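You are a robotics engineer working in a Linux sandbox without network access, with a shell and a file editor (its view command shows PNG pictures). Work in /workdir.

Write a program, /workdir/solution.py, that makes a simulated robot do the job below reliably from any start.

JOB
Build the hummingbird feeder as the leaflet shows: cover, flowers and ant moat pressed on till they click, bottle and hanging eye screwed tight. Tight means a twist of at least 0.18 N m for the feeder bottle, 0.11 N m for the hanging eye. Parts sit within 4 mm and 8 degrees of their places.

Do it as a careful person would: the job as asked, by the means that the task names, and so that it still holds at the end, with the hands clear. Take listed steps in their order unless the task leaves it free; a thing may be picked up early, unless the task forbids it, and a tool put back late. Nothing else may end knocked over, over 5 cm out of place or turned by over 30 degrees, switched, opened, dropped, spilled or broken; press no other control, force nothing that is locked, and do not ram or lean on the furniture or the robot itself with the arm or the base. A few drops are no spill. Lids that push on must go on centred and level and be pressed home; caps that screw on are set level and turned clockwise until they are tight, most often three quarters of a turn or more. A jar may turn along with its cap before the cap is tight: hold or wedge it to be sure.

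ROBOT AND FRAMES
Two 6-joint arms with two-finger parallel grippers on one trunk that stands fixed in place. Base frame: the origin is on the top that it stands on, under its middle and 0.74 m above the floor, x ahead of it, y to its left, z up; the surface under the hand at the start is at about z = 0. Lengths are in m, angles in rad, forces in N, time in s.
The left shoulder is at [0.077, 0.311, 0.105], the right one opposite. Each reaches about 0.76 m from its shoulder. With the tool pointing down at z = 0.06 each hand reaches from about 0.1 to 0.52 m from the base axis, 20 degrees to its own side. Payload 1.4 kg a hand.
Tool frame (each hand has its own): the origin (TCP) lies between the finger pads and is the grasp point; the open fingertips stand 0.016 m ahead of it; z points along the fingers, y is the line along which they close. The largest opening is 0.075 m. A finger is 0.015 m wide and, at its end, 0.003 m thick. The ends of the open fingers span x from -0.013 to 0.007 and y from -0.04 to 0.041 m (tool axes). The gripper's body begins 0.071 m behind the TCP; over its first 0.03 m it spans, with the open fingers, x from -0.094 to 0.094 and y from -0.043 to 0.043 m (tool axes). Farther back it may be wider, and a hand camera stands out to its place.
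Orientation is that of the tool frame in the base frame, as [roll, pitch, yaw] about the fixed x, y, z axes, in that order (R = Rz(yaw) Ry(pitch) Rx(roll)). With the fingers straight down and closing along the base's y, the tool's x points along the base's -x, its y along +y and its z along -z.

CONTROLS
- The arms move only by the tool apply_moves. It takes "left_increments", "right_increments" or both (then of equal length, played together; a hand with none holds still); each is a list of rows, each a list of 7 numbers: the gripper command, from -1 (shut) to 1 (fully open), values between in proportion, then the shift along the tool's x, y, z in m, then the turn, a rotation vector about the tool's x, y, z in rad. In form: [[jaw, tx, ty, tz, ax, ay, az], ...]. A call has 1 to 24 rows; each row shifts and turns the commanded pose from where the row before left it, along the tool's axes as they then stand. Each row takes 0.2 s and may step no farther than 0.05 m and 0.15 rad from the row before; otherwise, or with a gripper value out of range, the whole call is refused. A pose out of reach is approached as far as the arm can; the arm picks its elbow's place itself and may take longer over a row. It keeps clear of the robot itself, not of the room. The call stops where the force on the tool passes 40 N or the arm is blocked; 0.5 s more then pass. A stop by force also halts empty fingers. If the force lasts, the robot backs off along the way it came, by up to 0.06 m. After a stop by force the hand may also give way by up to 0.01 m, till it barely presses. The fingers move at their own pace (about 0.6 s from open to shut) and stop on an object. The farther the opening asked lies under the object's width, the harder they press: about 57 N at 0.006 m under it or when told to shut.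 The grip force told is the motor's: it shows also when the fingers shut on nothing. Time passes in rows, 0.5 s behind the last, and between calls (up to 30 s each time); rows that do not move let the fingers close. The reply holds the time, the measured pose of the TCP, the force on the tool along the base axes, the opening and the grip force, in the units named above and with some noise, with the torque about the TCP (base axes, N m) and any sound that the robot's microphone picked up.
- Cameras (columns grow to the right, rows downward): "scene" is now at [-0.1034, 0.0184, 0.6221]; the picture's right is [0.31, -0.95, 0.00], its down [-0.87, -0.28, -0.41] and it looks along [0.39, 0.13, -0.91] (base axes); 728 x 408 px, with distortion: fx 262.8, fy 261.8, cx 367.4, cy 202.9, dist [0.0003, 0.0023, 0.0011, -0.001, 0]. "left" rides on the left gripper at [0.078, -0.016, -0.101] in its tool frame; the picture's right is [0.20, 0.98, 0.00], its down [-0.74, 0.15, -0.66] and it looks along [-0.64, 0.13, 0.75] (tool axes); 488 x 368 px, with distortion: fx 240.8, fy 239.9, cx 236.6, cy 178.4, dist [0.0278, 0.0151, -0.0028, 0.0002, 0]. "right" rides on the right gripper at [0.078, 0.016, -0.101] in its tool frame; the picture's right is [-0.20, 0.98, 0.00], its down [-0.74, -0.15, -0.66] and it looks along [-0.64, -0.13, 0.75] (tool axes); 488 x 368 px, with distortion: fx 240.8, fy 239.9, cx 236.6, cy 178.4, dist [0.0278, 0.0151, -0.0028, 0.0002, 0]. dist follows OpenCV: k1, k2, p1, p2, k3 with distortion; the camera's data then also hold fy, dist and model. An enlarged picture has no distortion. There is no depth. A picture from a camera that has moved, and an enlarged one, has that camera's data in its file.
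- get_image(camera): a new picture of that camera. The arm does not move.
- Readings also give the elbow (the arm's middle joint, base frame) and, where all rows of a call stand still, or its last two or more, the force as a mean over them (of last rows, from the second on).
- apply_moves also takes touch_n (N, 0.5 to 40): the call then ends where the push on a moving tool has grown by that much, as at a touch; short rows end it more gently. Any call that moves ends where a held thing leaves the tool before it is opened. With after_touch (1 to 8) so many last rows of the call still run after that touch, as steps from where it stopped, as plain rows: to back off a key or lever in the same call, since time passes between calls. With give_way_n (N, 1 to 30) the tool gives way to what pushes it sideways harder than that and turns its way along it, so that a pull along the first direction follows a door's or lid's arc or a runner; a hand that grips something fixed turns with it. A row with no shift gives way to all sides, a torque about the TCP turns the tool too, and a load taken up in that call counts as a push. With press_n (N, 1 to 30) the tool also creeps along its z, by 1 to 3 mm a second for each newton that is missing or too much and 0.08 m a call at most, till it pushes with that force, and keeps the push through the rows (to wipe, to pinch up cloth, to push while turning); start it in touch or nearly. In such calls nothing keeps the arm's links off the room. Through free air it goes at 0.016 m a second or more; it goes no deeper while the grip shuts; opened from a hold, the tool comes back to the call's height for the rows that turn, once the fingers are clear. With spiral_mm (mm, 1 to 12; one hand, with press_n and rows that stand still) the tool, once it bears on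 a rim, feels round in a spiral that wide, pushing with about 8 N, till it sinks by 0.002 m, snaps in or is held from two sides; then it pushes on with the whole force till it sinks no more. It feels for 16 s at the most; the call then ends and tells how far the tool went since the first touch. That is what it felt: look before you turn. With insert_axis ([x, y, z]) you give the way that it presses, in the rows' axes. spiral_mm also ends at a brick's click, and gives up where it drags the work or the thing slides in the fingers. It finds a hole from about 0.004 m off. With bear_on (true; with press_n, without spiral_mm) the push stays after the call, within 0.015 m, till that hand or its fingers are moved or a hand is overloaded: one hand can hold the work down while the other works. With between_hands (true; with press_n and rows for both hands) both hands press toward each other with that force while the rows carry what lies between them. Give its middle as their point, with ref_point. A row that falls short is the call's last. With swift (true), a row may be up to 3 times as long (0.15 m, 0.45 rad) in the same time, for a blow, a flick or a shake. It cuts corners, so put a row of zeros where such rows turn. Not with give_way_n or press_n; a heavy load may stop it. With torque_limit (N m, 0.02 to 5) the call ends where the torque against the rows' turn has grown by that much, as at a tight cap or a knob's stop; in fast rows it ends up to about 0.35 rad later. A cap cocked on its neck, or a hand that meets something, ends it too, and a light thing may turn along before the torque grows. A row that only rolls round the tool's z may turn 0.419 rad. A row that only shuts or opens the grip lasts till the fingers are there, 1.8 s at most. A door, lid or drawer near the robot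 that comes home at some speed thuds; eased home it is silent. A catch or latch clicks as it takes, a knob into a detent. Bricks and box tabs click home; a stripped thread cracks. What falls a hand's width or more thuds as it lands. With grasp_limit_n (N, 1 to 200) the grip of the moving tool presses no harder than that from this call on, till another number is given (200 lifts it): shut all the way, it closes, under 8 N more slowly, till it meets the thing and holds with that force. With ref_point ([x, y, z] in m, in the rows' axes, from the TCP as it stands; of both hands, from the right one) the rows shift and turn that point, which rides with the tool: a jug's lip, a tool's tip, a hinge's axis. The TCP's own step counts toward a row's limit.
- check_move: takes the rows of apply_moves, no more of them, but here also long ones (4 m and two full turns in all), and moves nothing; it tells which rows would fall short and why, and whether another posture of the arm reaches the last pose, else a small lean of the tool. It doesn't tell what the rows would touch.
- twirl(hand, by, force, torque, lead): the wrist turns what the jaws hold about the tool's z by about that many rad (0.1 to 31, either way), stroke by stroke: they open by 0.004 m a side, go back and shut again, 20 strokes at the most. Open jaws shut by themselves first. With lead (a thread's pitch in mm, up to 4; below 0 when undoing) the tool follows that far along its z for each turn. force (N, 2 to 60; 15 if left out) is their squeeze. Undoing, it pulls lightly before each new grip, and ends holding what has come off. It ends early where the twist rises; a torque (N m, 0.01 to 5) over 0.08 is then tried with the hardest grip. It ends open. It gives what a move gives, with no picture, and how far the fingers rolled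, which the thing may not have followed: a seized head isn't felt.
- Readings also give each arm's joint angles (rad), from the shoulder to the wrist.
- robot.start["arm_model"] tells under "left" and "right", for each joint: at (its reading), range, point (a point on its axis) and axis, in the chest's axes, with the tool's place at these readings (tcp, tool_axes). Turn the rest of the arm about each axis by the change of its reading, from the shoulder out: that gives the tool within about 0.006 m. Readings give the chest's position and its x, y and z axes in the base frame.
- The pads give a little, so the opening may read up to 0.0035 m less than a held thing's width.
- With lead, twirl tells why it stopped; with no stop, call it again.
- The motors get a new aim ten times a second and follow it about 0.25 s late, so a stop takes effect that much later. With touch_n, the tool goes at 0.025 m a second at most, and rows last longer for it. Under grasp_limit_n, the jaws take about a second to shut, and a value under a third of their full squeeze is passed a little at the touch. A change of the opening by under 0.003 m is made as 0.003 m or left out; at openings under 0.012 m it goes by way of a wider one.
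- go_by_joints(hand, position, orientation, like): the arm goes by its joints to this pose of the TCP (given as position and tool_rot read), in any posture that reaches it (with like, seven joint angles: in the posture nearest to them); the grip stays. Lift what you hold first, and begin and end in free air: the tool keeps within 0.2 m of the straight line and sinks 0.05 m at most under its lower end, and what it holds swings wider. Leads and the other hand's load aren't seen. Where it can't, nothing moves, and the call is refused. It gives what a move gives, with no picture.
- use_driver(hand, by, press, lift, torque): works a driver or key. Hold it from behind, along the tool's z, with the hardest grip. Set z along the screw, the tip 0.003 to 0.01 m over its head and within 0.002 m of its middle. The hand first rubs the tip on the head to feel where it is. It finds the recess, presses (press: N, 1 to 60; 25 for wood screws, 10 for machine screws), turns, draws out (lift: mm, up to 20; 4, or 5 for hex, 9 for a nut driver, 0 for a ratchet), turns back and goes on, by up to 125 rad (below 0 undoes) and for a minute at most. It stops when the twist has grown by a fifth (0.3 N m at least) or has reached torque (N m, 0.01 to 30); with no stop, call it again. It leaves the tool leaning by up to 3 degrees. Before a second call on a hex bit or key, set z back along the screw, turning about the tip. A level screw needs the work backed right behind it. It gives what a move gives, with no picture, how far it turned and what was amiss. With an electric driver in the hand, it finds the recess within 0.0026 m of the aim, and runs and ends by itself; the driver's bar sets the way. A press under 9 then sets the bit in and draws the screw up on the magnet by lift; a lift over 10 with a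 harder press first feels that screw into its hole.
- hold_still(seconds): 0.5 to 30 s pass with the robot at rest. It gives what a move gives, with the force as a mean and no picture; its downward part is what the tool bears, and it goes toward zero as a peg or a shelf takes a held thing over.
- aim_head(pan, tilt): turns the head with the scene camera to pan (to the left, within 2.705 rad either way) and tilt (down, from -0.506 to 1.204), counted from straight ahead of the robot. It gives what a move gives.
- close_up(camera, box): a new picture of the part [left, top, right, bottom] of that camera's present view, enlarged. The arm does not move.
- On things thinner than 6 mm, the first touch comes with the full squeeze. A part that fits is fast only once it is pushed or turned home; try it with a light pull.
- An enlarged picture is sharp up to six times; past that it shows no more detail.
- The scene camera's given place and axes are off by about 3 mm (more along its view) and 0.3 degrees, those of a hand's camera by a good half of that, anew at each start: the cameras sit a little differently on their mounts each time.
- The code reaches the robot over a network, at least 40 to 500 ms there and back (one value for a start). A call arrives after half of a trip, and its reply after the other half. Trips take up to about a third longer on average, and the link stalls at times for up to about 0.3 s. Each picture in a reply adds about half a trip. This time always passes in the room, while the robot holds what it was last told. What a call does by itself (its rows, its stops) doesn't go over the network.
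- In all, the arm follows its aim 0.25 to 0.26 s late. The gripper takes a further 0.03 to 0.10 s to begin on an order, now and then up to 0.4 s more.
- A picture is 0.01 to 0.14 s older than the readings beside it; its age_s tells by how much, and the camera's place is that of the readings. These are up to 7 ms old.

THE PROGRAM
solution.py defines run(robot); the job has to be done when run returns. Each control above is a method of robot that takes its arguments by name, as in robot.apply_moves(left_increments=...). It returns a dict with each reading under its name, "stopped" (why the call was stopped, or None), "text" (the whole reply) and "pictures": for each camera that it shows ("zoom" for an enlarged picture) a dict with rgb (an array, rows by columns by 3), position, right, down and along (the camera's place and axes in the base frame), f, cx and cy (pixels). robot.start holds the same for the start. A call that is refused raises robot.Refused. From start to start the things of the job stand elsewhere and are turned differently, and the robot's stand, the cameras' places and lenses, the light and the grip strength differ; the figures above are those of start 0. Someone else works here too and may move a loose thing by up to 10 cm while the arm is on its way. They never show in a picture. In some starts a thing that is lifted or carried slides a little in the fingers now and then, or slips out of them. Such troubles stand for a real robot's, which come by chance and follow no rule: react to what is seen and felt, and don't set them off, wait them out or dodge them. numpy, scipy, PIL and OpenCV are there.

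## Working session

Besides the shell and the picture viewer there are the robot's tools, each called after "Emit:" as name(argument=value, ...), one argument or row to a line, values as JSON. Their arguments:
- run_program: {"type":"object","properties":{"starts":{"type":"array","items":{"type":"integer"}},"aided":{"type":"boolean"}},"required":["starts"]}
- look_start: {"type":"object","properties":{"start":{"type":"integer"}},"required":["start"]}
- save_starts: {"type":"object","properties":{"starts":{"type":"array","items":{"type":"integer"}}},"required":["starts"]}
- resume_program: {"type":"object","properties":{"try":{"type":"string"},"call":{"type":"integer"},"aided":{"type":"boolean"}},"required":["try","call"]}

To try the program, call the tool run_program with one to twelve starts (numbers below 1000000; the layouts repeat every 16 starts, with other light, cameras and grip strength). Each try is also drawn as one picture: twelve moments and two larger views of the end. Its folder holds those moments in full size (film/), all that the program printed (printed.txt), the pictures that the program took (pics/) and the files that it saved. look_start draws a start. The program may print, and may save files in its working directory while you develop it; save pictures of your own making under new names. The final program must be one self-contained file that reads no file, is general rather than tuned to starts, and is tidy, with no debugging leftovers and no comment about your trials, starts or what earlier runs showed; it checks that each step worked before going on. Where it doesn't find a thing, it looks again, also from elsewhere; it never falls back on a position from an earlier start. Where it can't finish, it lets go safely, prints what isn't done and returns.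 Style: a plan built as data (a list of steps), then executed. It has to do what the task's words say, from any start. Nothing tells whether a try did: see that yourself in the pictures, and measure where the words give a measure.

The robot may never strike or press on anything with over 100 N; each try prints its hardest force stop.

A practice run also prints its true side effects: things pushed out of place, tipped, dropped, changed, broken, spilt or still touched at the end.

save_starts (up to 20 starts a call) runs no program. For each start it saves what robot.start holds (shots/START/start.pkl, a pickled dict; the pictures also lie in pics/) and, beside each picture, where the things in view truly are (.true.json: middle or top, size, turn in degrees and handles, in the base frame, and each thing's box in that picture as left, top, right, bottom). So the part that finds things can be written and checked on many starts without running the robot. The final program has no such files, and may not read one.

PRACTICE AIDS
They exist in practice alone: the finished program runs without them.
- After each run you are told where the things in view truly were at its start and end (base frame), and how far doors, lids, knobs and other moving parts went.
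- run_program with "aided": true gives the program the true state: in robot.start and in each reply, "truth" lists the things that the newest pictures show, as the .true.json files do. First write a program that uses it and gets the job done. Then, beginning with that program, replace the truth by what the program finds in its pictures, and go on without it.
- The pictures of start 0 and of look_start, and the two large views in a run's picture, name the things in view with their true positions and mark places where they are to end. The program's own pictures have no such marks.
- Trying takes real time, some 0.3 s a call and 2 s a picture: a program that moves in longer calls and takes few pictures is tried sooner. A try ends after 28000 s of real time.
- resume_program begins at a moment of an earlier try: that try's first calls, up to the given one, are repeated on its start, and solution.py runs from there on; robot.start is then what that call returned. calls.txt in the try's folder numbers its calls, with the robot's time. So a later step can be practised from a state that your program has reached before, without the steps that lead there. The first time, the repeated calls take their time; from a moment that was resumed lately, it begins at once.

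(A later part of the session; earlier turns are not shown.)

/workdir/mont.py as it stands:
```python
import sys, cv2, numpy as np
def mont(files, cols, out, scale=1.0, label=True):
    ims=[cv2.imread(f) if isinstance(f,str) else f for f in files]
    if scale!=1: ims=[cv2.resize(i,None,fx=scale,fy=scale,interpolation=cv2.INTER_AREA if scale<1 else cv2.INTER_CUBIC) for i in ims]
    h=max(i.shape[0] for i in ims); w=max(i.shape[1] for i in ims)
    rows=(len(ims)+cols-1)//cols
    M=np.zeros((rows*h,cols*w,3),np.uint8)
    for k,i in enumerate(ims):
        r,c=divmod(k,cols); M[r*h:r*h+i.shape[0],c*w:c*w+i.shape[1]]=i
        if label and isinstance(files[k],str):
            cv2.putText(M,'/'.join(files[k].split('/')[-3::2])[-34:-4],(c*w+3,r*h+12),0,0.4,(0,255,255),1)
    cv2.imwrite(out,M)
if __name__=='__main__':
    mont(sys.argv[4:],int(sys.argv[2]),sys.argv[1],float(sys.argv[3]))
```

Emit:
run_program(
  starts=[1,2,3,4,5,15],
)

```text
start 1: the program crashed; ended at 1053 s after 733 calls; force stops 0; side effects: none; picture: runs/030_start1/film.png
truly, at the start (base frame, m): float valve middle [0.146, 0.224, 0.009], turned -91.0 degrees; perch middle [0.218, 0.104, 0.005], turned -164.0 degrees; perch middle [0.296, -0.05, 0.005], turned 167.0 degrees; perch middle [0.433, 0.039, 0.005], turned 149.0 degrees; perch middle [0.332, -0.174, 0.005], turned 170.0 degrees; feeder cover middle [0.152, -0.047, 0.014], turned -66.0 degrees; flower port middle [0.225, 0.605, 0.016], turned -91.0 degrees; flower port middle [0.224, 0.55, 0.016], turned -91.0 degrees; flower port middle [0.223, 0.495, 0.016], turned -91.0 degrees; feeder bottle middle [0.3, 0.576, 0.059], turned -91.0 degrees; ant moat middle [0.184, -0.195, 0.017], turned -102.0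 degrees; hanging eye middle [0.299, 0.521, 0.026], turned -91.0 degrees; leaflet middle [0.543, 0.352, 0.133], turned -93.0 degrees; feeder dish middle [0.288, 0.25, 0.02], turned -90.0 degrees; parts board middle [0.269, 0.529, 0.011], turned -91.0 degrees
truly, at the end (base frame, m): perch middle [0.367, 0.25, 0.023], turned 0.0 degrees; perch middle [0.209, 0.251, 0.023], turned 180.0 degrees; perch middle [0.288, 0.329, 0.023], turned 90.0 degrees; perch middle [0.287, 0.171, 0.023], turned -90.0 degrees; feeder cover middle [0.288, 0.25, 0.042], turned -6.0 degrees; flower port middle [0.32, 0.277, 0.04], turned -171.0 degrees; flower port middle [0.256, 0.223, 0.04], turned -171.0 degrees; flower port middle [0.261, 0.282, 0.04], turned 100.0 degrees; flower port middle [0.315, 0.218, 0.04], turned 160.0 degrees; feeder bottle middle [0.288, 0.25, 0.097], turned 88.0 degrees; ant moat middle [0.184, -0.195, 0.017], turned -102.0 degrees; hanging eye middle [0.299, 0.522, 0.026], turned -91.0 degrees
off valve [0.6 -0.1 0.2] [-0.0 -0.3 -0.0] 0
off perch [-0.1 -0.0 2.1] [-1.6 3.3 -0.3] 0
off perch [-0.2 -0.0 2.0] [-0.9 4.1 0.0] 0
FAILURE the fingers did not close on the perch
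off perch [-0.3 -0.0 1.6] [1.1 3.6 0.1] 0
off perch [-0.2 0.2 2.1] [2.5 3.7 0.1] 0
off cover [-0.1 0.3 0.5] [-0.1 -0.1 0.0] 1
off flower [-0.0 -0.0 -0.2] [0.0 0.0 0.6] 2
off flower [0.0 -0.1 -0.2] [-0.0 0.1 0.3] 3
off flower [0.1 -0.1 -0.2] [-0.1 -0.0 0.0] 4
off flower [0.1 0.1 -0.3] [-0.0 -0.0 -0.2] 5
off ring [-0.0 1.0 0.0] [-3.5 0.6 0.0] 5
off bottle [-0.2 0.3 0.2] [0.1 0.2 -0.0] 5
FAILURE the left arm was stopped on its way
FAILURE the left arm was stopped on its way
FAILURE the left arm was stopped on its way
too many failures

start 2: the program ran to its end; ended at 1698 s after 1200 calls; force stops 0; side effects: none; picture: runs/030_start2/film.png
truly, at the start (base frame, m): float valve middle [0.133, 0.013, 0.009], turned -113.0 degrees; perch middle [0.298, 0.009, 0.005], turned 179.0 degrees; perch middle [0.36, -0.103, 0.005], turned -165.0 degrees; perch middle [0.306, -0.181, 0.005], turned -167.0 degrees; perch middle [0.496, -0.162, 0.005], turned -180.0 degrees; sealing ring middle [0.271, 0.393, 0.023], turned -77.0 degrees; feeder cover middle [0.169, -0.135, 0.014], turned -86.0 degrees; flower port middle [0.166, 0.514, 0.016], turned -77.0 degrees; flower port middle [0.178, 0.46, 0.016], turned -77.0 degrees; flower port middle [0.203, 0.353, 0.016], turned -77.0 degrees; feeder bottle middle [0.245, 0.504, 0.059], turned -77.0 degrees; ant moat middle [0.237, -0.29, 0.017], turned -74.0 degrees; feeder dish middle [0.288, 0.15, 0.02], turned -90.0 degrees; parts board middle [0.226, 0.451, 0.011], turned -77.0 degrees; leaflet middle [0.569, 0.097, 0.133], turned -84.0 degrees
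truly, at the end (base frame, m): perch middle [0.367, 0.15, 0.023], turned 0.0 degrees; perch middle [0.209, 0.15, 0.023], turned 180.0 degrees; perch middle [0.288, 0.071, 0.023], turned -90.0 degrees; perch middle [0.288, 0.229, 0.023], turned 90.0 degrees; feeder cover middle [0.288, 0.15, 0.042], turned -105.0 degrees; flower port middle [0.309, 0.114, 0.04], turned 90.0 degrees; flower port middle [0.252, 0.129, 0.04], turned 180.0 degrees; flower port middle [0.325, 0.171, 0.04], turned -1.0 degrees; flower port middle [0.267, 0.187, 0.04], turned -90.0 degrees; feeder bottle middle [0.288, 0.15, 0.097], turned 57.0 degrees; ant moat middle [0.288, 0.15, 0.157], turned 61.0 degrees; hanging eye middle [0.288, 0.15, 0.186], turned 146.0 degrees; parts board middle [0.227, 0.451, 0.011], turned -77.0 degrees
off valve [-0.1 0.3 0.3] [-0.3 -0.1 -0.0] 0
off perch [-0.3 -0.1 1.9] [-0.9 4.0 -0.2] 0
off perch [-0.1 0.4 1.0] [-0.9 3.2 -0.1] 0
off perch [-0.5 0.3 1.7] [0.6 4.0 0.3] 0
off perch [-0.3 0.4 1.7] [0.7 4.0 0.2] 0
off cover [-0.2 0.3 1.5] [-1.5 -0.1 -0.2] 1
off flower [-0.1 0.2 -0.1] [0.0 -0.1 0.1] 2
off flower [-0.1 -0.1 -0.3] [-0.1 -0.1 -0.4] 3
off flower [0.2 0.0 -0.1] [-0.0 0.0 0.1] 4
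off flower [0.2 -0.1 -0.1] [-0.0 -0.1 0.0] 5
off ring [-0.8 -0.5 -0.9] [0.0 -4.1 -0.0] 5
off bottle [-0.3 -0.2 0.4] [0.0 0.3 0.0] 5
off moat [-0.1 0.1 1.3] [0.5 0.1 -0.0] 6
off eye [0.4 -0.1 -0.2] [-0.2 -0.1 -0.0] 6
The feeder is built.

start 3: the program ran to its end; ended at 1553 s after 1178 calls; force stops 0; side effects: none; picture: runs/030_start3/film.png
truly, at the start (base frame, m): float valve middle [0.174, -0.024, 0.009], turned -91.0 degrees; perch middle [0.285, -0.018, 0.005], turned 172.0 degrees; perch middle [0.426, -0.033, 0.005], turned -159.0 degrees; perch middle [0.321, -0.116, 0.005], turned 180.0 degrees; perch middle [0.364, -0.256, 0.005], turned -171.0 degrees; sealing ring middle [0.265, 0.335, 0.023], turned -78.0 degrees; feeder cover middle [0.171, -0.151, 0.014], turned -100.0 degrees; flower port middle [0.185, 0.351, 0.016], turned -78.0 degrees; flower port middle [0.196, 0.297, 0.016], turned -78.0 degrees; feeder bottle middle [0.242, 0.447, 0.059], turned -78.0 degrees; ant moat middle [0.237, -0.309, 0.017], turned -66.0 degrees; hanging eye middle [0.253, 0.393, 0.026], turned -78.0 degrees; parts board middle [0.222, 0.394, 0.011], turned -78.0 degrees; feeder dish middle [0.288, 0.15, 0.02], turned -90.0 degrees; leaflet middle [0.554, 0.248, 0.133], turned -89.0 degrees
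truly, at the end (base frame, m): perch middle [0.367, 0.15, 0.023], turned 0.0 degrees; perch middle [0.288, 0.228, 0.023], turned 90.0 degrees; perch middle [0.21, 0.149, 0.023], turned 180.0 degrees; perch middle [0.288, 0.071, 0.023], turned -90.0 degrees; sealing ring middle [0.288, 0.15, 0.04], turned -67.0 degrees; feeder cover middle [0.288, 0.15, 0.042], turned -98.0 degrees; flower port middle [0.263, 0.183, 0.04], turned 97.0 degrees; flower port middle [0.255, 0.124, 0.04], turned -173.0 degrees; flower port middle [0.322, 0.175, 0.04], turned 7.0 degrees; flower port middle [0.314, 0.116, 0.04], turned 157.0 degrees; feeder bottle middle [0.288, 0.15, 0.097], turned 54.0 degrees; ant moat middle [0.288, 0.15, 0.157], turned 67.0 degrees; hanging eye middle [0.288, 0.15, 0.186], turned 152.0 degrees; parts board middle [0.223, 0.394, 0.011], turned -78.0 degrees
off valve [0.1 -0.3 0.4] [-0.2 -0.0 -0.0] 0
off perch [-0.7 0.0 1.8] [-0.8 4.0 -0.1] 0
off perch [-0.4 0.4 1.5] [-0.5 3.9 -0.2] 0
off perch [-0.2 -0.3 2.2] [-1.3 4.3 0.1] 0
off perch [-0.3 -0.0 1.7] [0.6 4.1 0.2] 0
off cover [0.2 0.3 0.8] [0.1 0.0 -0.1] 1
off flower [0.1 -0.2 -0.2] [-0.1 0.1 -0.1] 2
off flower [-0.0 -0.1 -0.0] [-0.1 -0.0 -0.1] 3
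off flower [0.0 0.0 -0.3] [0.0 0.2 0.2] 4
off flower [0.2 -0.0 -0.1] [-0.0 -0.1 0.2] 5
off ring [-0.0 0.0 -1.5] [-2.9 0.9 0.0] 5
off bottle [-0.3 -0.0 0.6] [0.1 0.1 0.0] 5
off moat [0.2 -0.8 1.3] [0.3 -0.1 0.0] 6
off eye [0.3 -0.1 0.1] [-0.0 -0.6 0.0] 6
The feeder is built.

start 4: the program crashed; ended at 1526 s after 810 calls; force stops 0; side effects: bf moat is still touched; picture: runs/030_start4/film.png
truly, at the start (base frame, m): float valve middle [0.287, 0.006, 0.009], turned -102.0 degrees; perch middle [0.379, -0.011, 0.005], turned 172.0 degrees; perch middle [0.358, -0.088, 0.005], turned 154.0 degrees; perch middle [0.482, -0.181, 0.005], turned 170.0 degrees; perch middle [0.331, -0.297, 0.005], turned 172.0 degrees; sealing ring middle [0.412, 0.378, 0.023], turned -85.0 degrees; feeder cover middle [0.181, -0.151, 0.014], turned -80.0 degrees; flower port middle [0.324, 0.512, 0.016], turned -85.0 degrees; flower port middle [0.329, 0.458, 0.016], turned -85.0 degrees; flower port middle [0.334, 0.403, 0.016], turned -85.0 degrees; flower port middle [0.339, 0.348, 0.016], turned -85.0 degrees; feeder bottle middle [0.401, 0.492, 0.059], turned -85.0 degrees; ant moat middle [0.235, -0.291, 0.017], turned -114.0 degrees; hanging eye middle [0.406, 0.437, 0.026], turned -85.0 degrees; parts board middle [0.375, 0.442, 0.011], turned -85.0 degrees; feeder dish middle [0.288, 0.15, 0.02], turned -90.0 degrees
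truly, at the end (base frame, m): perch middle [0.367, 0.15, 0.023], turned 0.0 degrees; perch middle [0.288, 0.229, 0.023], turned 90.0 degrees; perch middle [0.209, 0.15, 0.023], turned 180.0 degrees; perch middle [0.288, 0.071, 0.023], turned -90.0 degrees; feeder cover middle [0.288, 0.15, 0.042], turned -5.0 degrees; flower port middle [0.32, 0.177, 0.04], turned -170.0 degrees; flower port middle [0.256, 0.123, 0.04], turned -170.0 degrees; flower port middle [0.261, 0.182, 0.04], turned -80.0 degrees; feeder bottle middle [0.288, 0.15, 0.097], turned 60.0 degrees; ant moat middle [0.288, 0.15, 0.157], turned 3.0 degrees; hanging eye middle [0.288, 0.15, 0.191], turned 113.0 degrees; feeder dish middle [0.288, 0.15, 0.02], turned -90.0 degrees; leaflet middle [0.54, 0.1, 0.133], turned -85.0 degrees; parts board middle [0.376, 0.442, 0.011], turned -85.0 degrees
off valve [-0.1 0.1 0.1] [-0.1 -0.2 0.0] 0
off perch [-0.4 -0.2 1.7] [-0.8 3.8 -0.1] 0
off perch [-0.3 0.4 1.8] [1.5 3.0 0.4] 0
off perch [-0.2 -0.5 1.7] [-0.8 3.4 -0.2] 0
off perch [-0.5 0.2 1.6] [0.5 4.3 -0.1] 0
off cover [0.1 0.3 0.6] [0.1 0.1 -0.2] 1
off flower [0.2 -0.2 -0.8] [-0.1 -0.1 0.1] 2
off flower [-0.0 -0.1 -0.5] [0.1 -0.0 -0.1] 3
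off flower [0.1 0.1 -0.4] [-0.0 0.0 -0.3] 4
off flower [0.0 -0.1 -0.5] [-0.1 -0.0 0.1] 5
off ring [-0.1 -0.4 -0.9] [-1.2 0.8 0.0] 5
off bottle [-0.3 -0.3 0.2] [0.1 0.1 0.0] 5
off moat [-0.2 0.2 1.4] [0.4 0.3 -0.0] 6
FAILURE the moat is not where it was
FAILURE the moat is not where it was
FAILURE the moat is not where it was
Traceback (most recent call last):
  File "/workdir/src/l_plan.py", line 188, in run
    assembly.carry_out(remaining[0])
    ~~~~~~~~~~~~~~~~~~^^^^^^^^^^^^^^
  File "/workdir/src/l_plan.py", line 126, in carry_out
    self.install(thing, seat, step)
    ~~~~~~~~~~~~^^^^^^^^^^^^^^^^^^^
  File "/workdir/src/l_plan.py", line 99, in install
    step.method(self, arm, seat, step)
    ~~~~~~~~~~~^^^^^^^^^^^^^^^^^^^^^^^
  File "/workdir/src/l_plan.py", line 39, in screw_in
    self.screw(arm, seat, step.twist + RUBBING)
    ~~~~~~~~~~^^^^^^^^^^^^^^^^^^^^^^^^^^^^^^^^^
  File "/workdir/src/k_screw.py", line 78, in screw
    self.regrip(arm, seat)
    ~~~~~~~~~~~^^^^^^^^^^^
  File "/workdir/src/k_screw.py", line 69, in regrip
    self.follow(arm, arm.readings_for(arm.solve(hands)))
                                      ~~~~~~~~~^^^^^^^
  File "/workdir/src/e_arm.py", line 142, in solve
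    x, y, z = np.moveaxis((T @ inv(WRIST_TO_TCP))[..., :3, 3] - self.base[:3, 3], -1, 0)
                           ~~^~~~~~~~~~~~~~~~~~~
ValueError: matmul: Input operand 1 has a mismatch in its core dimension 0, with gufunc signature (n?,k),(k,m?)->(n?,m?) (size 4 is different from 0)

start 5: the program crashed; ended at 964 s after 598 calls; force stops 0; side effects: bf seal is still touched; picture: runs/030_start5/film.png
truly, at the start (base frame, m): float valve middle [0.158, -0.006, 0.009], turned -92.0 degrees; perch middle [0.324, -0.003, 0.005], turned -150.0 degrees; perch middle [0.452, -0.111, 0.005], turned -150.0 degrees; perch middle [0.32, -0.156, 0.005], turned 162.0 degrees; perch middle [0.454, -0.261, 0.005], turned 161.0 degrees; sealing ring middle [0.395, 0.32, 0.023], turned -93.0 degrees; feeder cover middle [0.196, -0.148, 0.014], turned -75.0 degrees; flower port middle [0.327, 0.465, 0.016], turned -93.0 degrees; flower port middle [0.324, 0.411, 0.016], turned -93.0 degrees; flower port middle [0.322, 0.356, 0.016], turned -93.0 degrees; flower port middle [0.319, 0.301, 0.016], turned -93.0 degrees; feeder bottle middle [0.401, 0.434, 0.059], turned -93.0 degrees; ant moat middle [0.232, -0.309, 0.017], turned -98.0 degrees; hanging eye middle [0.398, 0.38, 0.026], turned -93.0 degrees; parts board middle [0.368, 0.388, 0.011], turned -93.0 degrees; feeder dish middle [0.288, 0.15, 0.02], turned -90.0 degrees
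truly, at the end (base frame, m): perch middle [0.367, 0.15, 0.023], turned 0.0 degrees; perch middle [0.288, 0.071, 0.023], turned -90.0 degrees; perch middle [0.209, 0.149, 0.023], turned -180.0 degrees; perch middle [0.287, 0.229, 0.023], turned 90.0 degrees; sealing ring middle [0.394, 0.322, 0.057], turned -101.0 degrees; feeder cover middle [0.288, 0.15, 0.042], turned 0.0 degrees; flower port middle [0.317, 0.12, 0.04], turned 105.0 degrees; flower port middle [0.258, 0.12, 0.04], turned 15.0 degrees; flower port middle [0.258, 0.179, 0.04], turned -75.0 degrees; flower port middle [0.317, 0.179, 0.04], turned -105.0 degrees; feeder bottle middle [0.401, 0.435, 0.059], turned -93.0 degrees; ant moat middle [0.232, -0.309, 0.017], turned -98.0 degrees; hanging eye middle [0.398, 0.38, 0.026], turned -93.0 degrees; parts board middle [0.369, 0.389, 0.011], turned -93.0 degrees; feeder dish middle [0.288, 0.15, 0.02], turned -90.0 degrees; leaflet middle [0.573, 0.147, 0.133], turned -89.0 degrees
off valve [0.3 0.1 0.3] [-0.3 -0.1 -0.0] 0
off perch [-0.6 0.1 1.7] [0.6 4.4 -0.1] 0
FAILURE the perch is not where it was
off perch [-0.1 -0.3 2.0] [-1.1 3.7 -0.1] 0
off perch [-0.4 0.2 1.6] [-0.7 4.0 -0.1] 0
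off perch [-0.4 0.2 1.7] [1.0 3.7 0.2] 0
off cover [-0.1 0.3 0.6] [0.2 -0.2 -0.1] 1
off flower [0.0 0.2 -0.1] [0.0 -0.1 -0.2] 2
off flower [-0.0 0.0 -0.3] [-0.0 0.1 0.1] 3
off flower [-0.1 -0.1 -0.0] [-0.0 0.0 0.1] 4
off flower [0.1 -0.1 0.1] [-0.1 0.0 -0.0] 5
FAILURE the left hand cannot bring the ring to its place
FAILURE the left hand cannot bring the ring to its place
FAILURE the left hand cannot bring the ring to its place
too many failures

start 15: the program crashed; ended at 1007 s after 790 calls; force stops 0; side effects: bf flower1 is still touched; picture: runs/030_start15/film.png
truly, at the start (base frame, m): float valve middle [0.194, 0.198, 0.009], turned -113.0 degrees; perch middle [0.334, 0.039, 0.005], turned 142.0 degrees; perch middle [0.243, 0.095, 0.005], turned 130.0 degrees; perch middle [0.187, -0.105, 0.005], turned 144.0 degrees; perch middle [0.233, -0.192, 0.005], turned 107.0 degrees; sealing ring middle [0.528, 0.358, 0.023], turned -130.0 degrees; feeder cover middle [0.161, 0.023, 0.014], turned -135.0 degrees; flower port middle [0.561, 0.516, 0.016], turned -130.0 degrees; flower port middle [0.526, 0.473, 0.016], turned -130.0 degrees; flower port middle [0.491, 0.431, 0.016], turned -130.0 degrees; flower port middle [0.455, 0.389, 0.016], turned -130.0 degrees; feeder bottle middle [0.601, 0.446, 0.059], turned -130.0 degrees; ant moat middle [0.083, -0.084, 0.017], turned -96.0 degrees; hanging eye middle [0.566, 0.404, 0.026], turned -130.0 degrees; feeder dish middle [0.38, 0.185, 0.02], turned -135.0 degrees; parts board middle [0.548, 0.429, 0.011], turned -130.0 degrees
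truly, at the end (base frame, m): float valve middle [0.38, 0.185, 0.019], turned -142.0 degrees; perch middle [0.324, 0.241, 0.023], turned 135.0 degrees; perch middle [0.436, 0.241, 0.023], turned 45.0 degrees; perch middle [0.436, 0.129, 0.023], turned -45.0 degrees; perch middle [0.324, 0.129, 0.023], turned -135.0 degrees; sealing ring middle [0.528, 0.358, 0.023], turned -130.0 degrees; feeder cover middle [0.38, 0.185, 0.042], turned -45.0 degrees; flower port middle [0.561, 0.516, 0.016], turned -130.0 degrees; flower port middle [0.424, 0.184, 0.053], turned -90.0 degrees; flower port middle [0.38, 0.143, 0.04], turned 60.0 degrees; flower port middle [0.338, 0.185, 0.04], turned -150.0 degrees; feeder bottle middle [0.601, 0.446, 0.059], turned -130.0 degrees; ant moat middle [0.083, -0.084, 0.017], turned -96.0 degrees; hanging eye middle [0.566, 0.404, 0.026], turned -130.0 degrees; feeder dish middle [0.38, 0.185, 0.02], turned -135.0 degrees; leaflet middle [0.511, -0.002, 0.133], turned -132.0 degrees
off valve [0.1 0.2 0.1] [-0.0 -0.2 -0.0] 0
off perch [-0.4 -0.3 1.6] [0.8 3.7 0.1] 0
off perch [-0.4 0.3 1.4] [0.7 4.1 0.1] 0
off perch [-0.3 -0.4 2.2] [-1.1 4.3 0.3] 0
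off perch [-0.7 0.3 1.9] [0.3 4.4 -0.0] 0
off cover [0.1 0.4 0.5] [0.2 0.2 0.1] 1
off flower [0.2 0.0 -0.7] [0.0 -0.1 -0.1] 2
off flower [-0.0 0.1 -0.4] [-0.1 0.1 0.1] 3
FAILURE the flower has slipped from the fingers
FAILURE the flower did not enter its seat
FAILURE the flower did not enter its seat
FAILURE the flower has slipped from the fingers
too many failures
```

```bash
cd /workdir; for s in 1 2 3 4; do echo "== $s"; awk '/CARRY bottle/{f=1} /off bottle/{f=0} f' runs/030_start$s/log.txt | grep -E 'turned' | tail -$([ $s = 2 ] && echo 16 || echo 7) | cut -c1-110; done; for s in 1 2 3 4 5 15; do echo "== $s" $(grep -E 'pushed' runs/030_start$s/log.txt | awk '{n=$NF; if(n!=p && n>0) printf "%s(%s) ", $4, $(NF-1); p=n}'); done
```

```text
== 1
 703 1022.3 .  turned 3549.16 [2.0 26.0 20.0] [1.2 0.5 4.7] [0.7 1.0 0.0] 0.01
 704 1023.2 .  turned 3584.84 [3.0 31.0 28.0] [1.0 0.1 4.0] [0.8 1.2 0.1] 0.02
 705 1024.0 .  turned 3615.05 [5.0 27.0 33.0] [1.1 0.4 3.3] [0.9 1.2 0.1] 0.00
 706 1024.9 .  turned 3637.99 [3.0 29.0 41.0] [0.4 -0.5 4.0] [0.9 1.2 0.0] -0.01
 707 1025.7 .  turned 3660.90 [3.0 31.0 54.0] [-0.2 -0.9 4.2] [1.0 1.3 0.0] 0.02
 708 1026.5 .  turned 3680.29 [1.0 31.0 58.0] [1.3 0.3 5.5] [0.9 1.4 0.0] 0.04
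 709 1027.4 .  turned 3706.19 [2.0 33.0 61.0] [1.1 -1.5 5.3] [1.0 1.0 0.1] 0.02
== 2
 687 1048.7 .  turned 175.23 [12.0 7.0 14.0] [0.3 0.0 5.4] [-0.3 -0.7 -0.1] 0.03
 688 1049.6 .  turned 217.61 [-3.0 -1.0 23.0] [-0.5 -0.1 6.0] [-0.2 -0.1 -0.3] 0.08
 689 1050.5 .  turned 257.26 [-2.0 -4.0 18.0] [0.3 -0.9 7.2] [-0.4 -0.7 -0.5] 0.04
 690 1051.3 .  turned 296.77 [-7.0 -5.0 8.0] [0.6 0.3 7.7] [-0.1 -0.3 -0.5] 0.08
 691 1052.4 .  turned 342.65 [-11.0 0.0 27.0] [0.6 0.0 8.6] [-0.2 -0.6 -0.7] 0.02
 692 1053.2 .  turned 380.76 [-4.0 7.0 18.0] [1.3 0.2 5.4] [-0.3 -0.1 -1.4] 0.06
 693 1054.1 .  turned 414.21 [0.0 -4.0 24.0] [-0.5 -0.7 6.9] [-0.5 -0.4 -2.1] 0.03
 694 1055.0 .  turned 447.01 [5.0 -10.0 42.0] [-1.0 -0.6 4.7] [-0.4 -0.7 -2.0] 0.04
 695 1055.9 .  turned 469.48 [3.0 4.0 49.0] [-0.3 -0.4 4.5] [-0.3 -0.1 -2.6] 0.07
 696 1056.8 .  turned 496.23 [-6.0 -12.0 58.0] [-1.2 -0.7 2.6] [-0.2 -0.7 -3.0] 0.03
 697 1057.7 .  turned 525.20 [-12.0 -18.0 56.0] [-0.8 -0.4 2.8] [-0.2 0.2 -3.5] 0.07
 698 1058.7 .  turned 558.84 [-4.0 -14.0 52.0] [-0.4 -0.6 2.6] [-0.0 0.4 -4.0] 0.09
 699 1059.5 .  turned 593.86 [1.0 -14.0 51.0] [-1.2 0.0 2.1] [-0.1 0.3 -3.9] 0.05
 700 1060.4 .  turned 625.09 [-5.0 -14.0 56.0] [-1.0 0.7 4.9] [-0.0 0.6 -3.9] 0.02
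 701 1061.3 .  turned 653.22 [-7.0 -17.0 57.0] [-1.0 -0.3 4.2] [0.0 0.6 -3.8] 0.04
 702 1062.2 .  turned 681.65 [-2.0 -20.0 63.0] [-1.1 -0.4 5.0] [0.0 0.1 -3.8] 0.09
== 3
 635  917.2 .  turned 423.64 [3.0 -6.0 14.0] [-0.3 -1.4 4.3] [-0.4 -0.6 -0.8] 0.01
 636  918.0 .  turned 458.69 [4.0 -3.0 29.0] [-0.4 -1.2 2.1] [-0.4 -0.3 -1.1] 0.02
 637  918.7 .  turned 483.09 [5.0 0.0 39.0] [-0.2 -1.3 2.5] [-0.4 0.2 -1.4] 0.00
 638  919.5 .  turned 502.54 [-3.0 -4.0 52.0] [-1.2 -1.6 2.5] [-0.3 -0.3 -1.7] 0.01
 639  920.3 .  turned 522.30 [-9.0 -12.0 59.0] [-1.6 -0.7 4.4] [-0.4 0.2 -1.9] 0.01
 640  921.1 .  turned 550.45 [-3.0 -11.0 58.0] [-1.0 -0.6 2.0] [-0.3 0.6 -1.9] -0.01
 641  921.9 .  turned 583.67 [-5.0 -16.0 66.0] [-0.4 -1.0 4.8] [-0.3 -0.8 -2.0] 0.00
== 4
 669 1261.9 .  turned 643.08 [20.0 29.0 10.0] [3.1 -3.2 7.1] [-0.4 -0.9 0.3] 0.03
 670 1263.2 .  turned 694.73 [-5.0 -8.0 23.0] [1.9 -1.8 7.1] [-0.2 -0.5 0.1] 0.08
 671 1264.4 .  turned 734.25 [-24.0 -21.0 8.0] [0.7 -0.9 7.2] [-0.2 -0.3 0.1] 0.04
 672 1265.7 .  turned 774.86 [-12.0 -18.0 26.0] [1.2 -1.8 5.9] [-0.1 -0.4 0.1] 0.02
 673 1266.9 .  turned 814.89 [8.0 -1.0 40.0] [1.0 -2.5 8.5] [-0.2 -0.5 0.1] 0.07
 674 1268.1 .  turned 845.58 [36.0 18.0 58.0] [1.4 -3.7 7.5] [-0.1 -0.5 0.0] 0.06
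 675 1269.3 .  turned 867.97 [41.0 12.0 64.0] [1.0 -4.5 8.8] [-0.0 -0.4 0.0] 0.04
== 1 21(24.7]) 14(18.4]) 21(24.1]) 21(23.1]) 14(17.6])
== 2 21(23.5]) 21(23.9]) 21(23.5]) 21(22.3]) 21(23.2]) 27(24.3])
== 3 21(22.5]) 21(23.1]) 21(23.0]) 21(22.9]) 21(22.1]) 21(17.4])
== 4 21(22.3]) 21(23.9]) 14(17.9]) 21(23.4]) 21(23.8]) 21(17.6])
== 5 21(23.9]) 21(23.3]) 21(23.0]) 14(15.6]) 14(17.8])
== 15 21(24.2]) 21(22.7]) 21(22.2])
```

```bash
cd /workdir && grep -B7 -A3 -m1 'FAILURE the left arm' runs/030_start1/log.txt | cut -c1-420; echo; grep -B14 -A1 -m1 'FAILURE the fingers' runs/030_start1/log.txt | grep -v follow| cut -c1-170; grep -h '!!' runs/030_start*/log.txt | cut -c13-100 | sed 's/[0-9.]\+/N/g' | sort | uniq -c
```

```text
 715 1034.8 off bottle [-0.2 0.3 0.2] [0.1 0.2 -0.0] 5
 715 1034.8 CHECKPOINT bottle0 call 715
 715 1034.8 CARRY moat 2.03 left 0.40 False
 715 1034.8 ..route 2.81 0.00 5
 716 1041.0 ..  at left [191.4 -185.1 69.9] F [-1.9 6.8 -3.0] M [5.0 -1.0 -2.0] w 66.20 strain [-4.1 1.4 -1.7 -1.8 -2.6 -5.6]
 717 1041.9 !! apply_moves None left hand out of reach, approached as far as the arm can: row 1 (row 1: the arm would meet the other arm; short by 0.019 m and 0.035 rad)
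 717 1041.9 ..  at left [191.6 -187.1 70.7] F [-2.3 7.0 -3.0] M [4.0 4.0 -7.0] w 66.20 strain [-4.0 1.4 -1.6 -1.4 -2.1 -4.4]
 717 1041.9 FAILURE the left arm was stopped on its way
 717 1041.9 CHECKPOINT fail717 call 717
 721 1043.7 ..  at right [290.3 -299.8 176.8] F [0.8 0.2 0.5] M [-6.0 3.0 -3.0] w 22.90 strain [0.0 0.0 0.0 0.0 0.0 0.0]
 722 1045.3 ..  at left [191.4 -187.4 70.7] F [0.1 0.3 -0.1] M [2.0 -1.0 0.0] w 74.00 strain [-0.3 0.0 0.1 0.3 -0.5 -0.4]

 241  367.7 .  trim [1.8 2.0 -7.0 0.5 -0.5 -0.0] step [0.0 0.0 33.9 -43.0 -18.4 0.0] got [-0.9 -5.2 8.3 -8.3 -1.6 1.0]
 242  369.2 ..  at left [423.9 49.4 25.8] F [-4.7 3.7 10.5] M [-18.0 -2.0 2.0] w 22.60 strain [0.1 1.0 0.5 -1.1 -1.3 -0.0]
 242  369.2 .  trim [2.0 2.1 -6.9 0.5 -0.2 0.0] step [0.0 20.0 0.0 -10.6 -19.6 0.0] got [-0.4 2.2 -2.1 1.9 -0.1 -0.3]
 243  370.9 ..  at left [424.7 50.5 25.9] F [0.7 0.5 12.3] M [-13.0 -1.0 1.0] w 22.60 strain [0.6 0.6 1.4 -1.5 -1.1 -0.0]
 243  370.9 .  trim [2.1 2.2 -6.6 0.5 -0.3 0.0] step [3.5 0.0 33.2 -41.9 -12.2 0.0] got [3.7 -10.0 16.2 -16.1 0.7 0.5]
 244  372.3 ..  at left [424.6 50.5 25.4] F [-4.6 2.8 11.5] M [-12.0 -9.0 8.0] w 22.60 strain [0.4 1.1 0.3 -0.9 -1.1 -0.0]
 244  372.3 .  trim [1.4 1.3 -6.8 0.7 0.1 -0.1] step [0.0 20.3 0.0 -9.7 -13.2 0.0] got [-0.1 0.0 2.0 -2.0 -0.0 -0.1]
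 245  372.3 .look left perch sup 0.84 216 sur 6 d [-0.6 0.3 1.1] [-0.0 0.1 -0.0] at [448.3 25.6 -0.1] 0.49
 245  372.3   align [2.6 2.1 -9.0] [0.9 0.1 -0.1] [2.2 1.8 -6.7 0.8 0.1 -0.0]
 246  373.9 ..  at left [428.5 48.0 26.1] F [-3.9 1.8 9.8] M [-1.0 4.0 3.0] w 0.00 strain [0.4 1.0 0.6 -0.4 -0.9 -0.0]
 246  373.9 gripped perch 0.00 6.80
 246  373.9 FAILURE the fingers did not close on the perch
 246  373.9 CHECKPOINT fail246 call 246
     31 !! apply_moves None heard: snap
      3 !! apply_moves None left hand out of reach, approached as far as the arm can: row N (row
```

```bash
cd /workdir && awk '$1>=205 && $1<=224' runs/030_start1/log.txt | grep -v follow| cut -c1-150 | head -42
```

```text
 205  314.4 .look left perch sup 0.73 138 sur 13 d [-0.0 0.2 -0.0] [-0.1 0.2 0.4] at [11.1 32.7 16.4] 0.18
 206  314.4 .look left dish sup 0.75 880 sur 0 d [-0.0 -0.0 -0.0] [-0.0 -0.1 -0.0] at [290.5 245.9 5.7] 0.03
 206  314.4   offset [-0.1 0.5 0.1] [-0.1 -0.1 -0.1]
 207  317.9 ..  at left [195.3 236.5 35.6] F [0.4 0.4 1.8] M [-2.0 -3.0 2.0] w 5.90 strain [0.6 0.1 -0.0 0.0 0.2 -0.0]
 208  319.2 ..  at left [195.2 236.3 35.6] F [0.7 0.5 0.2] M [-2.0 4.0 -3.0] w 5.90 strain [0.9 -0.1 0.0 -0.0 0.2 0.1]
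 209  320.4 ..  at left [195.2 236.3 35.6] F [1.5 1.1 0.8] M [-4.0 4.0 1.0] w 5.90 strain [0.0 0.0 0.0 0.0 0.0 0.0]
 210  321.6 ..  at left [194.8 235.6 35.6] F [1.4 0.4 0.2] M [-1.0 1.0 0.0] w 22.90 strain [1.1 0.3 -0.1 0.0 0.0 -0.1]
 211  323.9 ..  at left [193.1 237.6 58.9] F [-0.9 -0.3 -1.2] M [5.0 -3.0 1.0] w 22.90 strain [-0.5 1.1 -0.9 0.1 -0.1 0.1]
 212  323.9 .look left dish sup 0.72 1049 sur 3 d [0.2 0.0 -0.5] [-0.0 0.3 -0.2] at [290.5 245.9 5.7] 0.03
 213  323.9 .look left perch sup 0.76 178 sur 12 d [0.3 0.4 -2.2] [-0.1 3.3 2.7] at [-62.5 0.0 13.8] 4.20
 213  323.9 off perch [-0.2 -0.0 2.0] [-0.9 4.1 0.0] 0
 213  323.9 CHECKPOINT perch2 call 213
 213  323.9 CARRY perch 1.37 left 0.00 False
 213  323.9 ..route 3.02 0.00 0
 214  330.8 ..  at left [369.3 78.3 67.2] F [-5.5 1.3 -2.3] M [-7.0 -1.0 -5.0] w 22.90 strain [4.6 8.8 -14.2 2.8 -1.5 -31.4]
 215  333.2 ..  at left [425.7 50.2 41.4] F [-1.2 1.2 -0.9] M [-3.0 -4.0 -4.0] w 22.90 strain [1.9 0.7 -0.6 0.8 -0.3 -0.5]
 216  333.2 .look left perch sup 0.87 219 sur 4 d [0.1 1.0 0.7] [0.4 0.4 -0.1] at [448.0 25.6 0.0] 0.31
 216  333.2   align [0.9 2.9 -0.2] [-0.3 0.6 0.5] [0.3 1.0 -0.0 -0.1 0.2 0.2]
 217  335.8 ..  at left [423.2 49.0 25.9] F [0.4 0.4 5.6] M [1.0 0.0 3.0] w 22.90 strain [0.7 0.8 1.9 -3.4 -0.9 0.4]
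 218  335.8 .look left perch sup 0.85 215 sur 19 d [0.2 -1.1 -0.2] [0.4 0.3 0.1] at [448.0 25.6 0.1] 0.51
 218  335.8   align [2.5 2.2 -9.4] [0.9 -0.7 -0.1] [2.1 1.8 -7.1 0.7 -0.6 -0.1]
 219  337.7 ..  at left [423.6 50.2 26.2] F [3.5 -1.2 7.7] M [-1.0 -5.0 0.0] w 22.90 strain [0.4 1.0 0.8 -1.6 -2.1 0.3]
 219  337.7 .  trim [2.1 1.8 -7.1 0.7 -0.6 -0.1] step [0.0 0.0 33.9 -44.7 -18.9 0.0] got [-0.4 -18.2 30.8 -29.8 -2.8 -0.8]
 220  339.1 ..  at left [423.4 50.2 25.8] F [-1.3 0.9 6.3] M [-7.0 -5.0 3.0] w 22.90 strain [0.3 1.3 0.3 -1.3 -1.9 0.2]
 220  339.1 .  trim [2.2 1.5 -6.9 1.0 0.2 -0.1] step [0.0 20.3 0.0 -12.2 -17.0 0.0] got [-0.3 0.1 1.1 -1.2 -0.0 -0.3]
 221  340.6 ..  at left [423.1 49.5 25.7] F [-0.9 -0.2 7.0] M [-9.0 2.0 3.0] w 22.90 strain [0.5 1.2 0.3 -1.4 -1.8 0.1]
 221  340.6 .  trim [2.3 1.6 -6.6 1.0 0.2 -0.1] step [0.0 19.5 0.0 -12.3 -17.6 0.0] got [-1.8 1.8 -2.6 1.8 -0.1 0.3]
 222  342.0 ..  at left [423.1 49.7 25.7] F [-3.2 2.6 6.3] M [-7.0 -1.0 0.0] w 22.90 strain [0.4 1.2 0.1 -1.2 -1.9 0.1]
 222  342.0 .  trim [2.6 2.2 -6.5 1.0 0.1 0.0] step [0.0 18.7 0.0 -11.9 -22.0 0.0] got [-0.4 -0.6 0.7 -0.2 -2.0 -0.3]
 223  343.5 ..  at left [423.4 50.1 25.6] F [-2.2 1.8 6.1] M [-2.0 -4.0 -2.0] w 22.90 strain [0.0 1.1 0.1 -1.2 -1.8 -0.0]
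 223  343.5 .  trim [2.6 2.0 -6.5 0.9 0.2 0.0] step [0.0 18.8 0.0 -12.4 -20.7 0.0] got [0.9 0.6 -0.6 0.0 0.0 0.9]
 224  344.9 ..  at left [423.6 50.2 25.5] F [-3.4 2.2 7.0] M [-9.0 -3.0 1.0] w 22.90 strain [-0.0 1.1 0.1 -1.2 -1.6 -0.0]
 224  344.9 .  trim [2.3 1.7 -6.4 0.9 0.2 0.0] step [0.0 18.8 0.0 -12.0 -18.0 0.0] got [0.4 0.6 -0.6 0.0 0.0 0.4]
```

```bash
cd /workdir && grep -B16 -m1 'FAILURE the moat' runs/030_start4/log.txt | grep -v follow| cut -c1-150; echo; grep -B24 -m1 'FAILURE the flower' runs/030_start15/log.txt | grep -v -E 'follow|trim'| cut -c1-150; for s in 2 3; do grep 'look right moat' runs/030_start$s/log.txt | tail -4| cut -c1-150; done
```

```text
 731 1383.3 gripped eye 4.90 5.70
 732 1386.6 ..  at left [405.5 440.1 65.3] F [-0.7 -0.5 -2.2] M [5.0 -6.0 0.0] w 4.90 strain [-0.1 -1.1 -0.1 -0.0 0.0 -0.0]
 733 1386.6 .look left eye sup 0.48 232 sur 0 d [1.6 -2.4 1.1] [-6.6 -1.2 2.8] at [13.5 -1.0 35.9] 0.65
 734 1386.6 .look left eye sup 0.92 212 sur 21 d [1.3 -7.6 5.7] [-2.7 -0.4 -0.3] at [15.8 -0.1 44.9] 2.59
 734 1386.6 ..route 2.72 0.00 23
 735 1394.8 ..  at right [284.9 86.9 156.9] F [-2.0 -3.3 0.5] M [-4.0 0.0 -3.0] w 74.90 strain [4.3 3.5 -1.6 -6.7 -2.9 1.7]
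 736 1396.8 ..  at right [275.9 100.0 159.5] F [-1.3 -2.4 1.8] M [-6.0 -3.0 -5.0] w 74.90 strain [-0.1 0.9 -1.1 -1.0 -1.1 0.3]
 737 1396.8 .look right moat sup 0.59 564 sur 1 d [0.4 0.5 1.2] [-0.5 0.1 -0.0] at [-0.1 0.3 98.7] 0.27
 737 1396.8   align [3.1 1.1 2.6] [0.6 -0.7 -0.0] [1.0 0.4 0.9 0.3 -0.3 -0.0]
 738 1401.5 ..  at right [286.5 141.7 160.8] F [-1.8 -2.8 -0.8] M [4.0 1.0 0.0] w 74.90 strain [0.9 0.6 -0.6 0.7 0.7 -0.6]
 739 1401.5 .look right moat sup 0.54 502 sur 0 d [-0.4 0.1 -0.2] [-0.0 -0.0 0.1] at [-0.1 0.3 98.7] 0.27
 740 1401.5 .look right moat sup 0.52 493 sur 0 d [-0.4 0.1 -0.2] [-0.0 -0.2 -0.1] at [-0.1 0.3 98.7] 0.27
 741 1401.5 .look right moat sup 0.53 453 sur 0 d [-0.4 0.1 0.0] [-0.0 0.0 0.1] at [-0.1 0.3 98.7] 0.27
 741 1401.5 FAILURE the moat is not where it was

 453  682.5 .look left flower sup 0.56 260 sur 56 d [-0.0 -0.1 2.7] [-0.8 -0.2 -0.0] at [4.2 0.4 30.2] 1.11
 454  682.5 .look left cover sup 0.88 699 sur 3 d [-0.4 0.0 -0.2] [-0.0 -0.0 0.1] at [-0.3 0.1 22.3] 0.04
 454  682.5   offset [0.4 -1.6 12.3] [-1.0 -0.3 -0.7]
 454  682.5   align [-1.1 0.2 -1.7] [0.1 0.5 0.7] [-2.0 0.4 -0.9 -0.0 0.3 0.5]
 455  684.9 ..  at left [412.5 188.6 72.3] F [1.2 0.9 0.2] M [-3.0 -2.0 -1.0] w 27.50 strain [-0.3 0.2 -0.2 0.1 -0.2 -0.2]
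 456  686.0 ..  at left [412.2 187.2 71.8] F [0.0 0.8 0.2] M [1.0 -1.0 -1.0] w 27.50 strain [0.2 0.1 0.1 -0.2 0.1 -0.2]
 457  687.2 ..  at left [412.4 187.7 71.7] F [0.7 -0.5 -1.1] M [-5.0 1.0 2.0] w 27.50 strain [-0.1 0.1 -0.0 -0.1 -0.3 -0.0]
 458  687.2 .look left flower sup 0.59 252 sur 0 d [0.0 0.0 0.1] [-0.0 0.0 -0.0] at [4.2 0.5 30.2] 0.92
 459  687.2 .look left cover sup 0.88 669 sur 0 d [-0.1 -0.0 -0.1] [-0.1 -0.0 0.0] at [-0.3 0.1 22.3] 0.05
 459  687.2   offset [-0.1 -0.5 11.5] [-0.9 -0.0 -0.2]
 459  687.2   align [0.1 0.1 -0.9] [0.2 0.3 0.2] [0.6 0.1 -0.4 0.2 0.1 0.1]
 460  690.3 ..  at left [411.8 187.6 65.6] F [-2.6 1.0 2.7] M [0.0 -1.0 0.0] w 27.50 strain [0.0 0.9 -0.1 0.3 -0.1 -0.0]
 461  690.3 .look left flower sup 0.69 210 sur 37 d [-0.0 0.1 -2.4] [0.8 0.2 0.0] at [5.9 0.1 28.1] 0.98
 462  690.3 .look left cover sup 0.88 663 sur 7 d [-0.3 -0.6 0.0] [-0.0 -0.1 0.0] at [-0.3 0.1 22.3] 0.05
 462  690.3   offset [-1.8 2.3 6.9] [0.8 0.6 -0.1]
 463  693.6 ..  at left [415.2 188.3 70.4] F [2.5 0.1 -0.7] M [-5.0 5.0 2.0] w 27.50 strain [-0.6 -0.6 -0.5 -0.4 -0.6 0.5]
 464  693.6 .look left flower sup 0.55 257 sur 0 d [-0.0 0.0 -0.3] [0.1 0.0 -0.0] at [5.9 0.1 28.1] 0.29
 465  693.6 .look left flower sup 0.52 260 sur 0 d [-0.1 0.0 0.4] [-0.2 -0.1 -0.1] at [5.9 0.1 28.1] 0.29
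 466  693.6 .look left flower sup 0.53 251 sur 0 d [-0.0 -0.1 2.0] [-0.7 -0.3 -0.0] at [5.9 0.1 28.1] 0.29
 466  693.6 FAILURE the flower has slipped from the fingers
 778 1156.7 .look right moat sup 0.85 696 sur 1 d [-0.0 -0.0 -0.0] [0.1 -0.0 0.0] at [13.6 -0.1 27.4] 0.32
 789 1173.9 .look right moat sup 0.84 769 sur 2 d [-0.0 -0.2 -0.1] [1.9 -0.5 0.2] at [-0.1 0.1 98.6] 0.34
 801 1203.0 .look right moat sup 0.71 518 sur 1 d [0.6 -0.8 -0.8] [-0.2 -0.2 -0.5] at [-0.1 0.1 98.6] 0.26
 803 1206.5 .look right moat sup 0.59 499 sur 1 d [-0.3 0.1 -0.1] [0.1 0.1 0.2] at [-0.1 0.1 98.6] 0.27
 752 1039.1 .look right moat sup 0.72 705 sur 1 d [0.0 -0.0 0.0] [0.0 0.0 0.1] at [14.4 0.0 28.1] 0.92
 762 1052.8 .look right moat sup 0.75 774 sur 3 d [0.5 -0.2 0.7] [2.0 -0.1 -0.0] at [0.2 -0.8 98.6] 0.18
 775 1081.9 .look right moat sup 0.62 542 sur 2 d [-0.3 0.7 -1.7] [0.2 0.4 -0.2] at [0.2 -0.8 98.6] 0.11
 777 1085.1 .look right moat sup 0.59 498 sur 5 d [0.7 -0.2 -0.2] [0.3 -0.0 -0.0] at [0.2 -0.8 98.6] 0.06
```

```bash
cd /workdir && python3 mont.py tmp/a.png 3 0.62 runs/030_start4/fits/0739_moat.jpg runs/030_start4/fits/0734_eye.jpg runs/030_start15/fits/0453_flower.jpg runs/030_start15/fits/0461_flower.jpg runs/030_start15/fits/0464_flower.jpg $(ls runs/030_start15/fits/04[23]*_flower.jpg | tail -1); awk '$1>=412 && $1<=453' runs/030_start15/log.txt | grep -E 'flower|offset'| cut -c1-130; awk '$1>=724 && $1<=731' runs/030_start4/log.txt | grep -E 'eye|align'| cut -c1-130
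```

```text
 412  640.0   offset [-1.1 -0.1 11.4] [0.1 0.1 -0.4]
 416  644.7 .look left flower sup 0.57 258 sur 1 d [-0.0 -0.0 -0.1] [0.1 -0.1 -0.0] at [4.1 0.5 30.3] 0.13
 417  644.7   offset [-0.2 -1.3 11.0] [-0.1 -0.0 -0.1]
 419  648.0 .look left flower sup 0.67 217 sur 37 d [-0.0 0.1 -2.4] [0.8 0.2 0.0] at [5.8 0.1 28.2] 1.76
 420  648.0   offset [-1.9 1.4 6.9] [1.6 0.8 -0.1]
 422  651.4 .look left flower sup 0.57 252 sur 1 d [-0.0 0.0 -0.5] [0.2 0.1 -0.0] at [5.9 0.1 28.0] 0.11
 423  651.4   offset [-0.2 0.0 11.5] [0.0 -0.1 -0.0]
 428  657.2 .look left flower sup 0.57 254 sur 0 d [-0.0 0.0 -0.2] [0.1 0.0 -0.0] at [6.0 0.1 28.0] 0.21
 429  657.2   offset [-0.4 -0.5 11.0] [-0.1 0.1 -0.0]
 431  660.4 .look left flower sup 0.67 219 sur 1 d [0.0 0.0 -0.2] [0.1 0.0 0.0] at [6.0 0.1 27.9] 0.72
 432  660.4   offset [-0.5 0.3 6.1] [0.7 0.2 -0.1]
 434  663.6 .look left flower sup 0.58 252 sur 0 d [0.0 0.0 -0.1] [0.1 0.0 -0.0] at [6.1 0.1 27.9] 0.16
 435  663.6   offset [-0.2 0.2 11.0] [-0.0 0.1 -0.1]
 437  665.9 .look left flower sup 0.54 257 sur 0 d [0.0 -0.0 0.0] [0.0 0.0 0.0] at [6.1 0.1 27.9] 0.35
 438  665.9 .look left flower sup 0.57 258 sur 2 d [-0.0 -0.1 2.9] [-0.9 -0.3 -0.1] at [4.3 0.4 30.0] 1.25
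 439  665.9   offset [1.7 -2.8 10.1] [-1.1 -0.4 -0.2]
 447  676.0 .look left flower sup 0.58 245 sur 2 d [0.0 -0.0 -0.3] [0.2 0.1 0.0] at [4.4 0.4 29.9] 0.69
 448  676.0   offset [-0.3 -0.3 10.1] [-0.6 0.1 -0.1]
 450  679.2 .look left flower sup 0.68 213 sur 37 d [0.0 0.1 -2.3] [0.7 0.2 0.0] at [6.0 0.1 28.0] 0.98
 451  679.2   offset [-1.7 2.2 7.1] [0.8 0.6 0.1]
 453  682.5 .look left flower sup 0.56 260 sur 56 d [-0.0 -0.1 2.7] [-0.8 -0.2 -0.0] at [4.2 0.4 30.2] 1.11
 726 1374.4 .look left eye sup 0.94 221 sur 4 d [-0.1 -0.6 -0.7] [0.7 0.2 -0.3] at [406.3 441.2 3.9] 0.33
 726 1374.4   align [-1.3 0.2 0.0] [-0.4 -0.1 -0.1] [-0.4 0.1 0.0 -0.2 -0.0 -0.0]
 728 1378.6 .look left eye sup 0.81 246 sur 13 d [0.3 0.6 1.3] [-0.3 -0.2 0.2] at [406.2 441.3 3.9] 0.14
 728 1378.6   align [-0.2 -1.5 -1.1] [0.1 -0.1 -0.2] [-0.2 -1.2 -0.6 0.1 -0.1 -0.1]
 730 1380.9 .look left eye sup 0.82 253 sur 12 d [-0.5 -0.3 -0.1] [-0.2 -0.3 0.1] at [406.3 441.3 3.8] 0.09
 730 1380.9   align [0.8 -0.8 -0.8] [0.3 -0.4 -0.1] [0.7 -0.7 -0.4 0.3 -0.3 -0.0]
 731 1383.3 gripped eye 4.90 5.70
```

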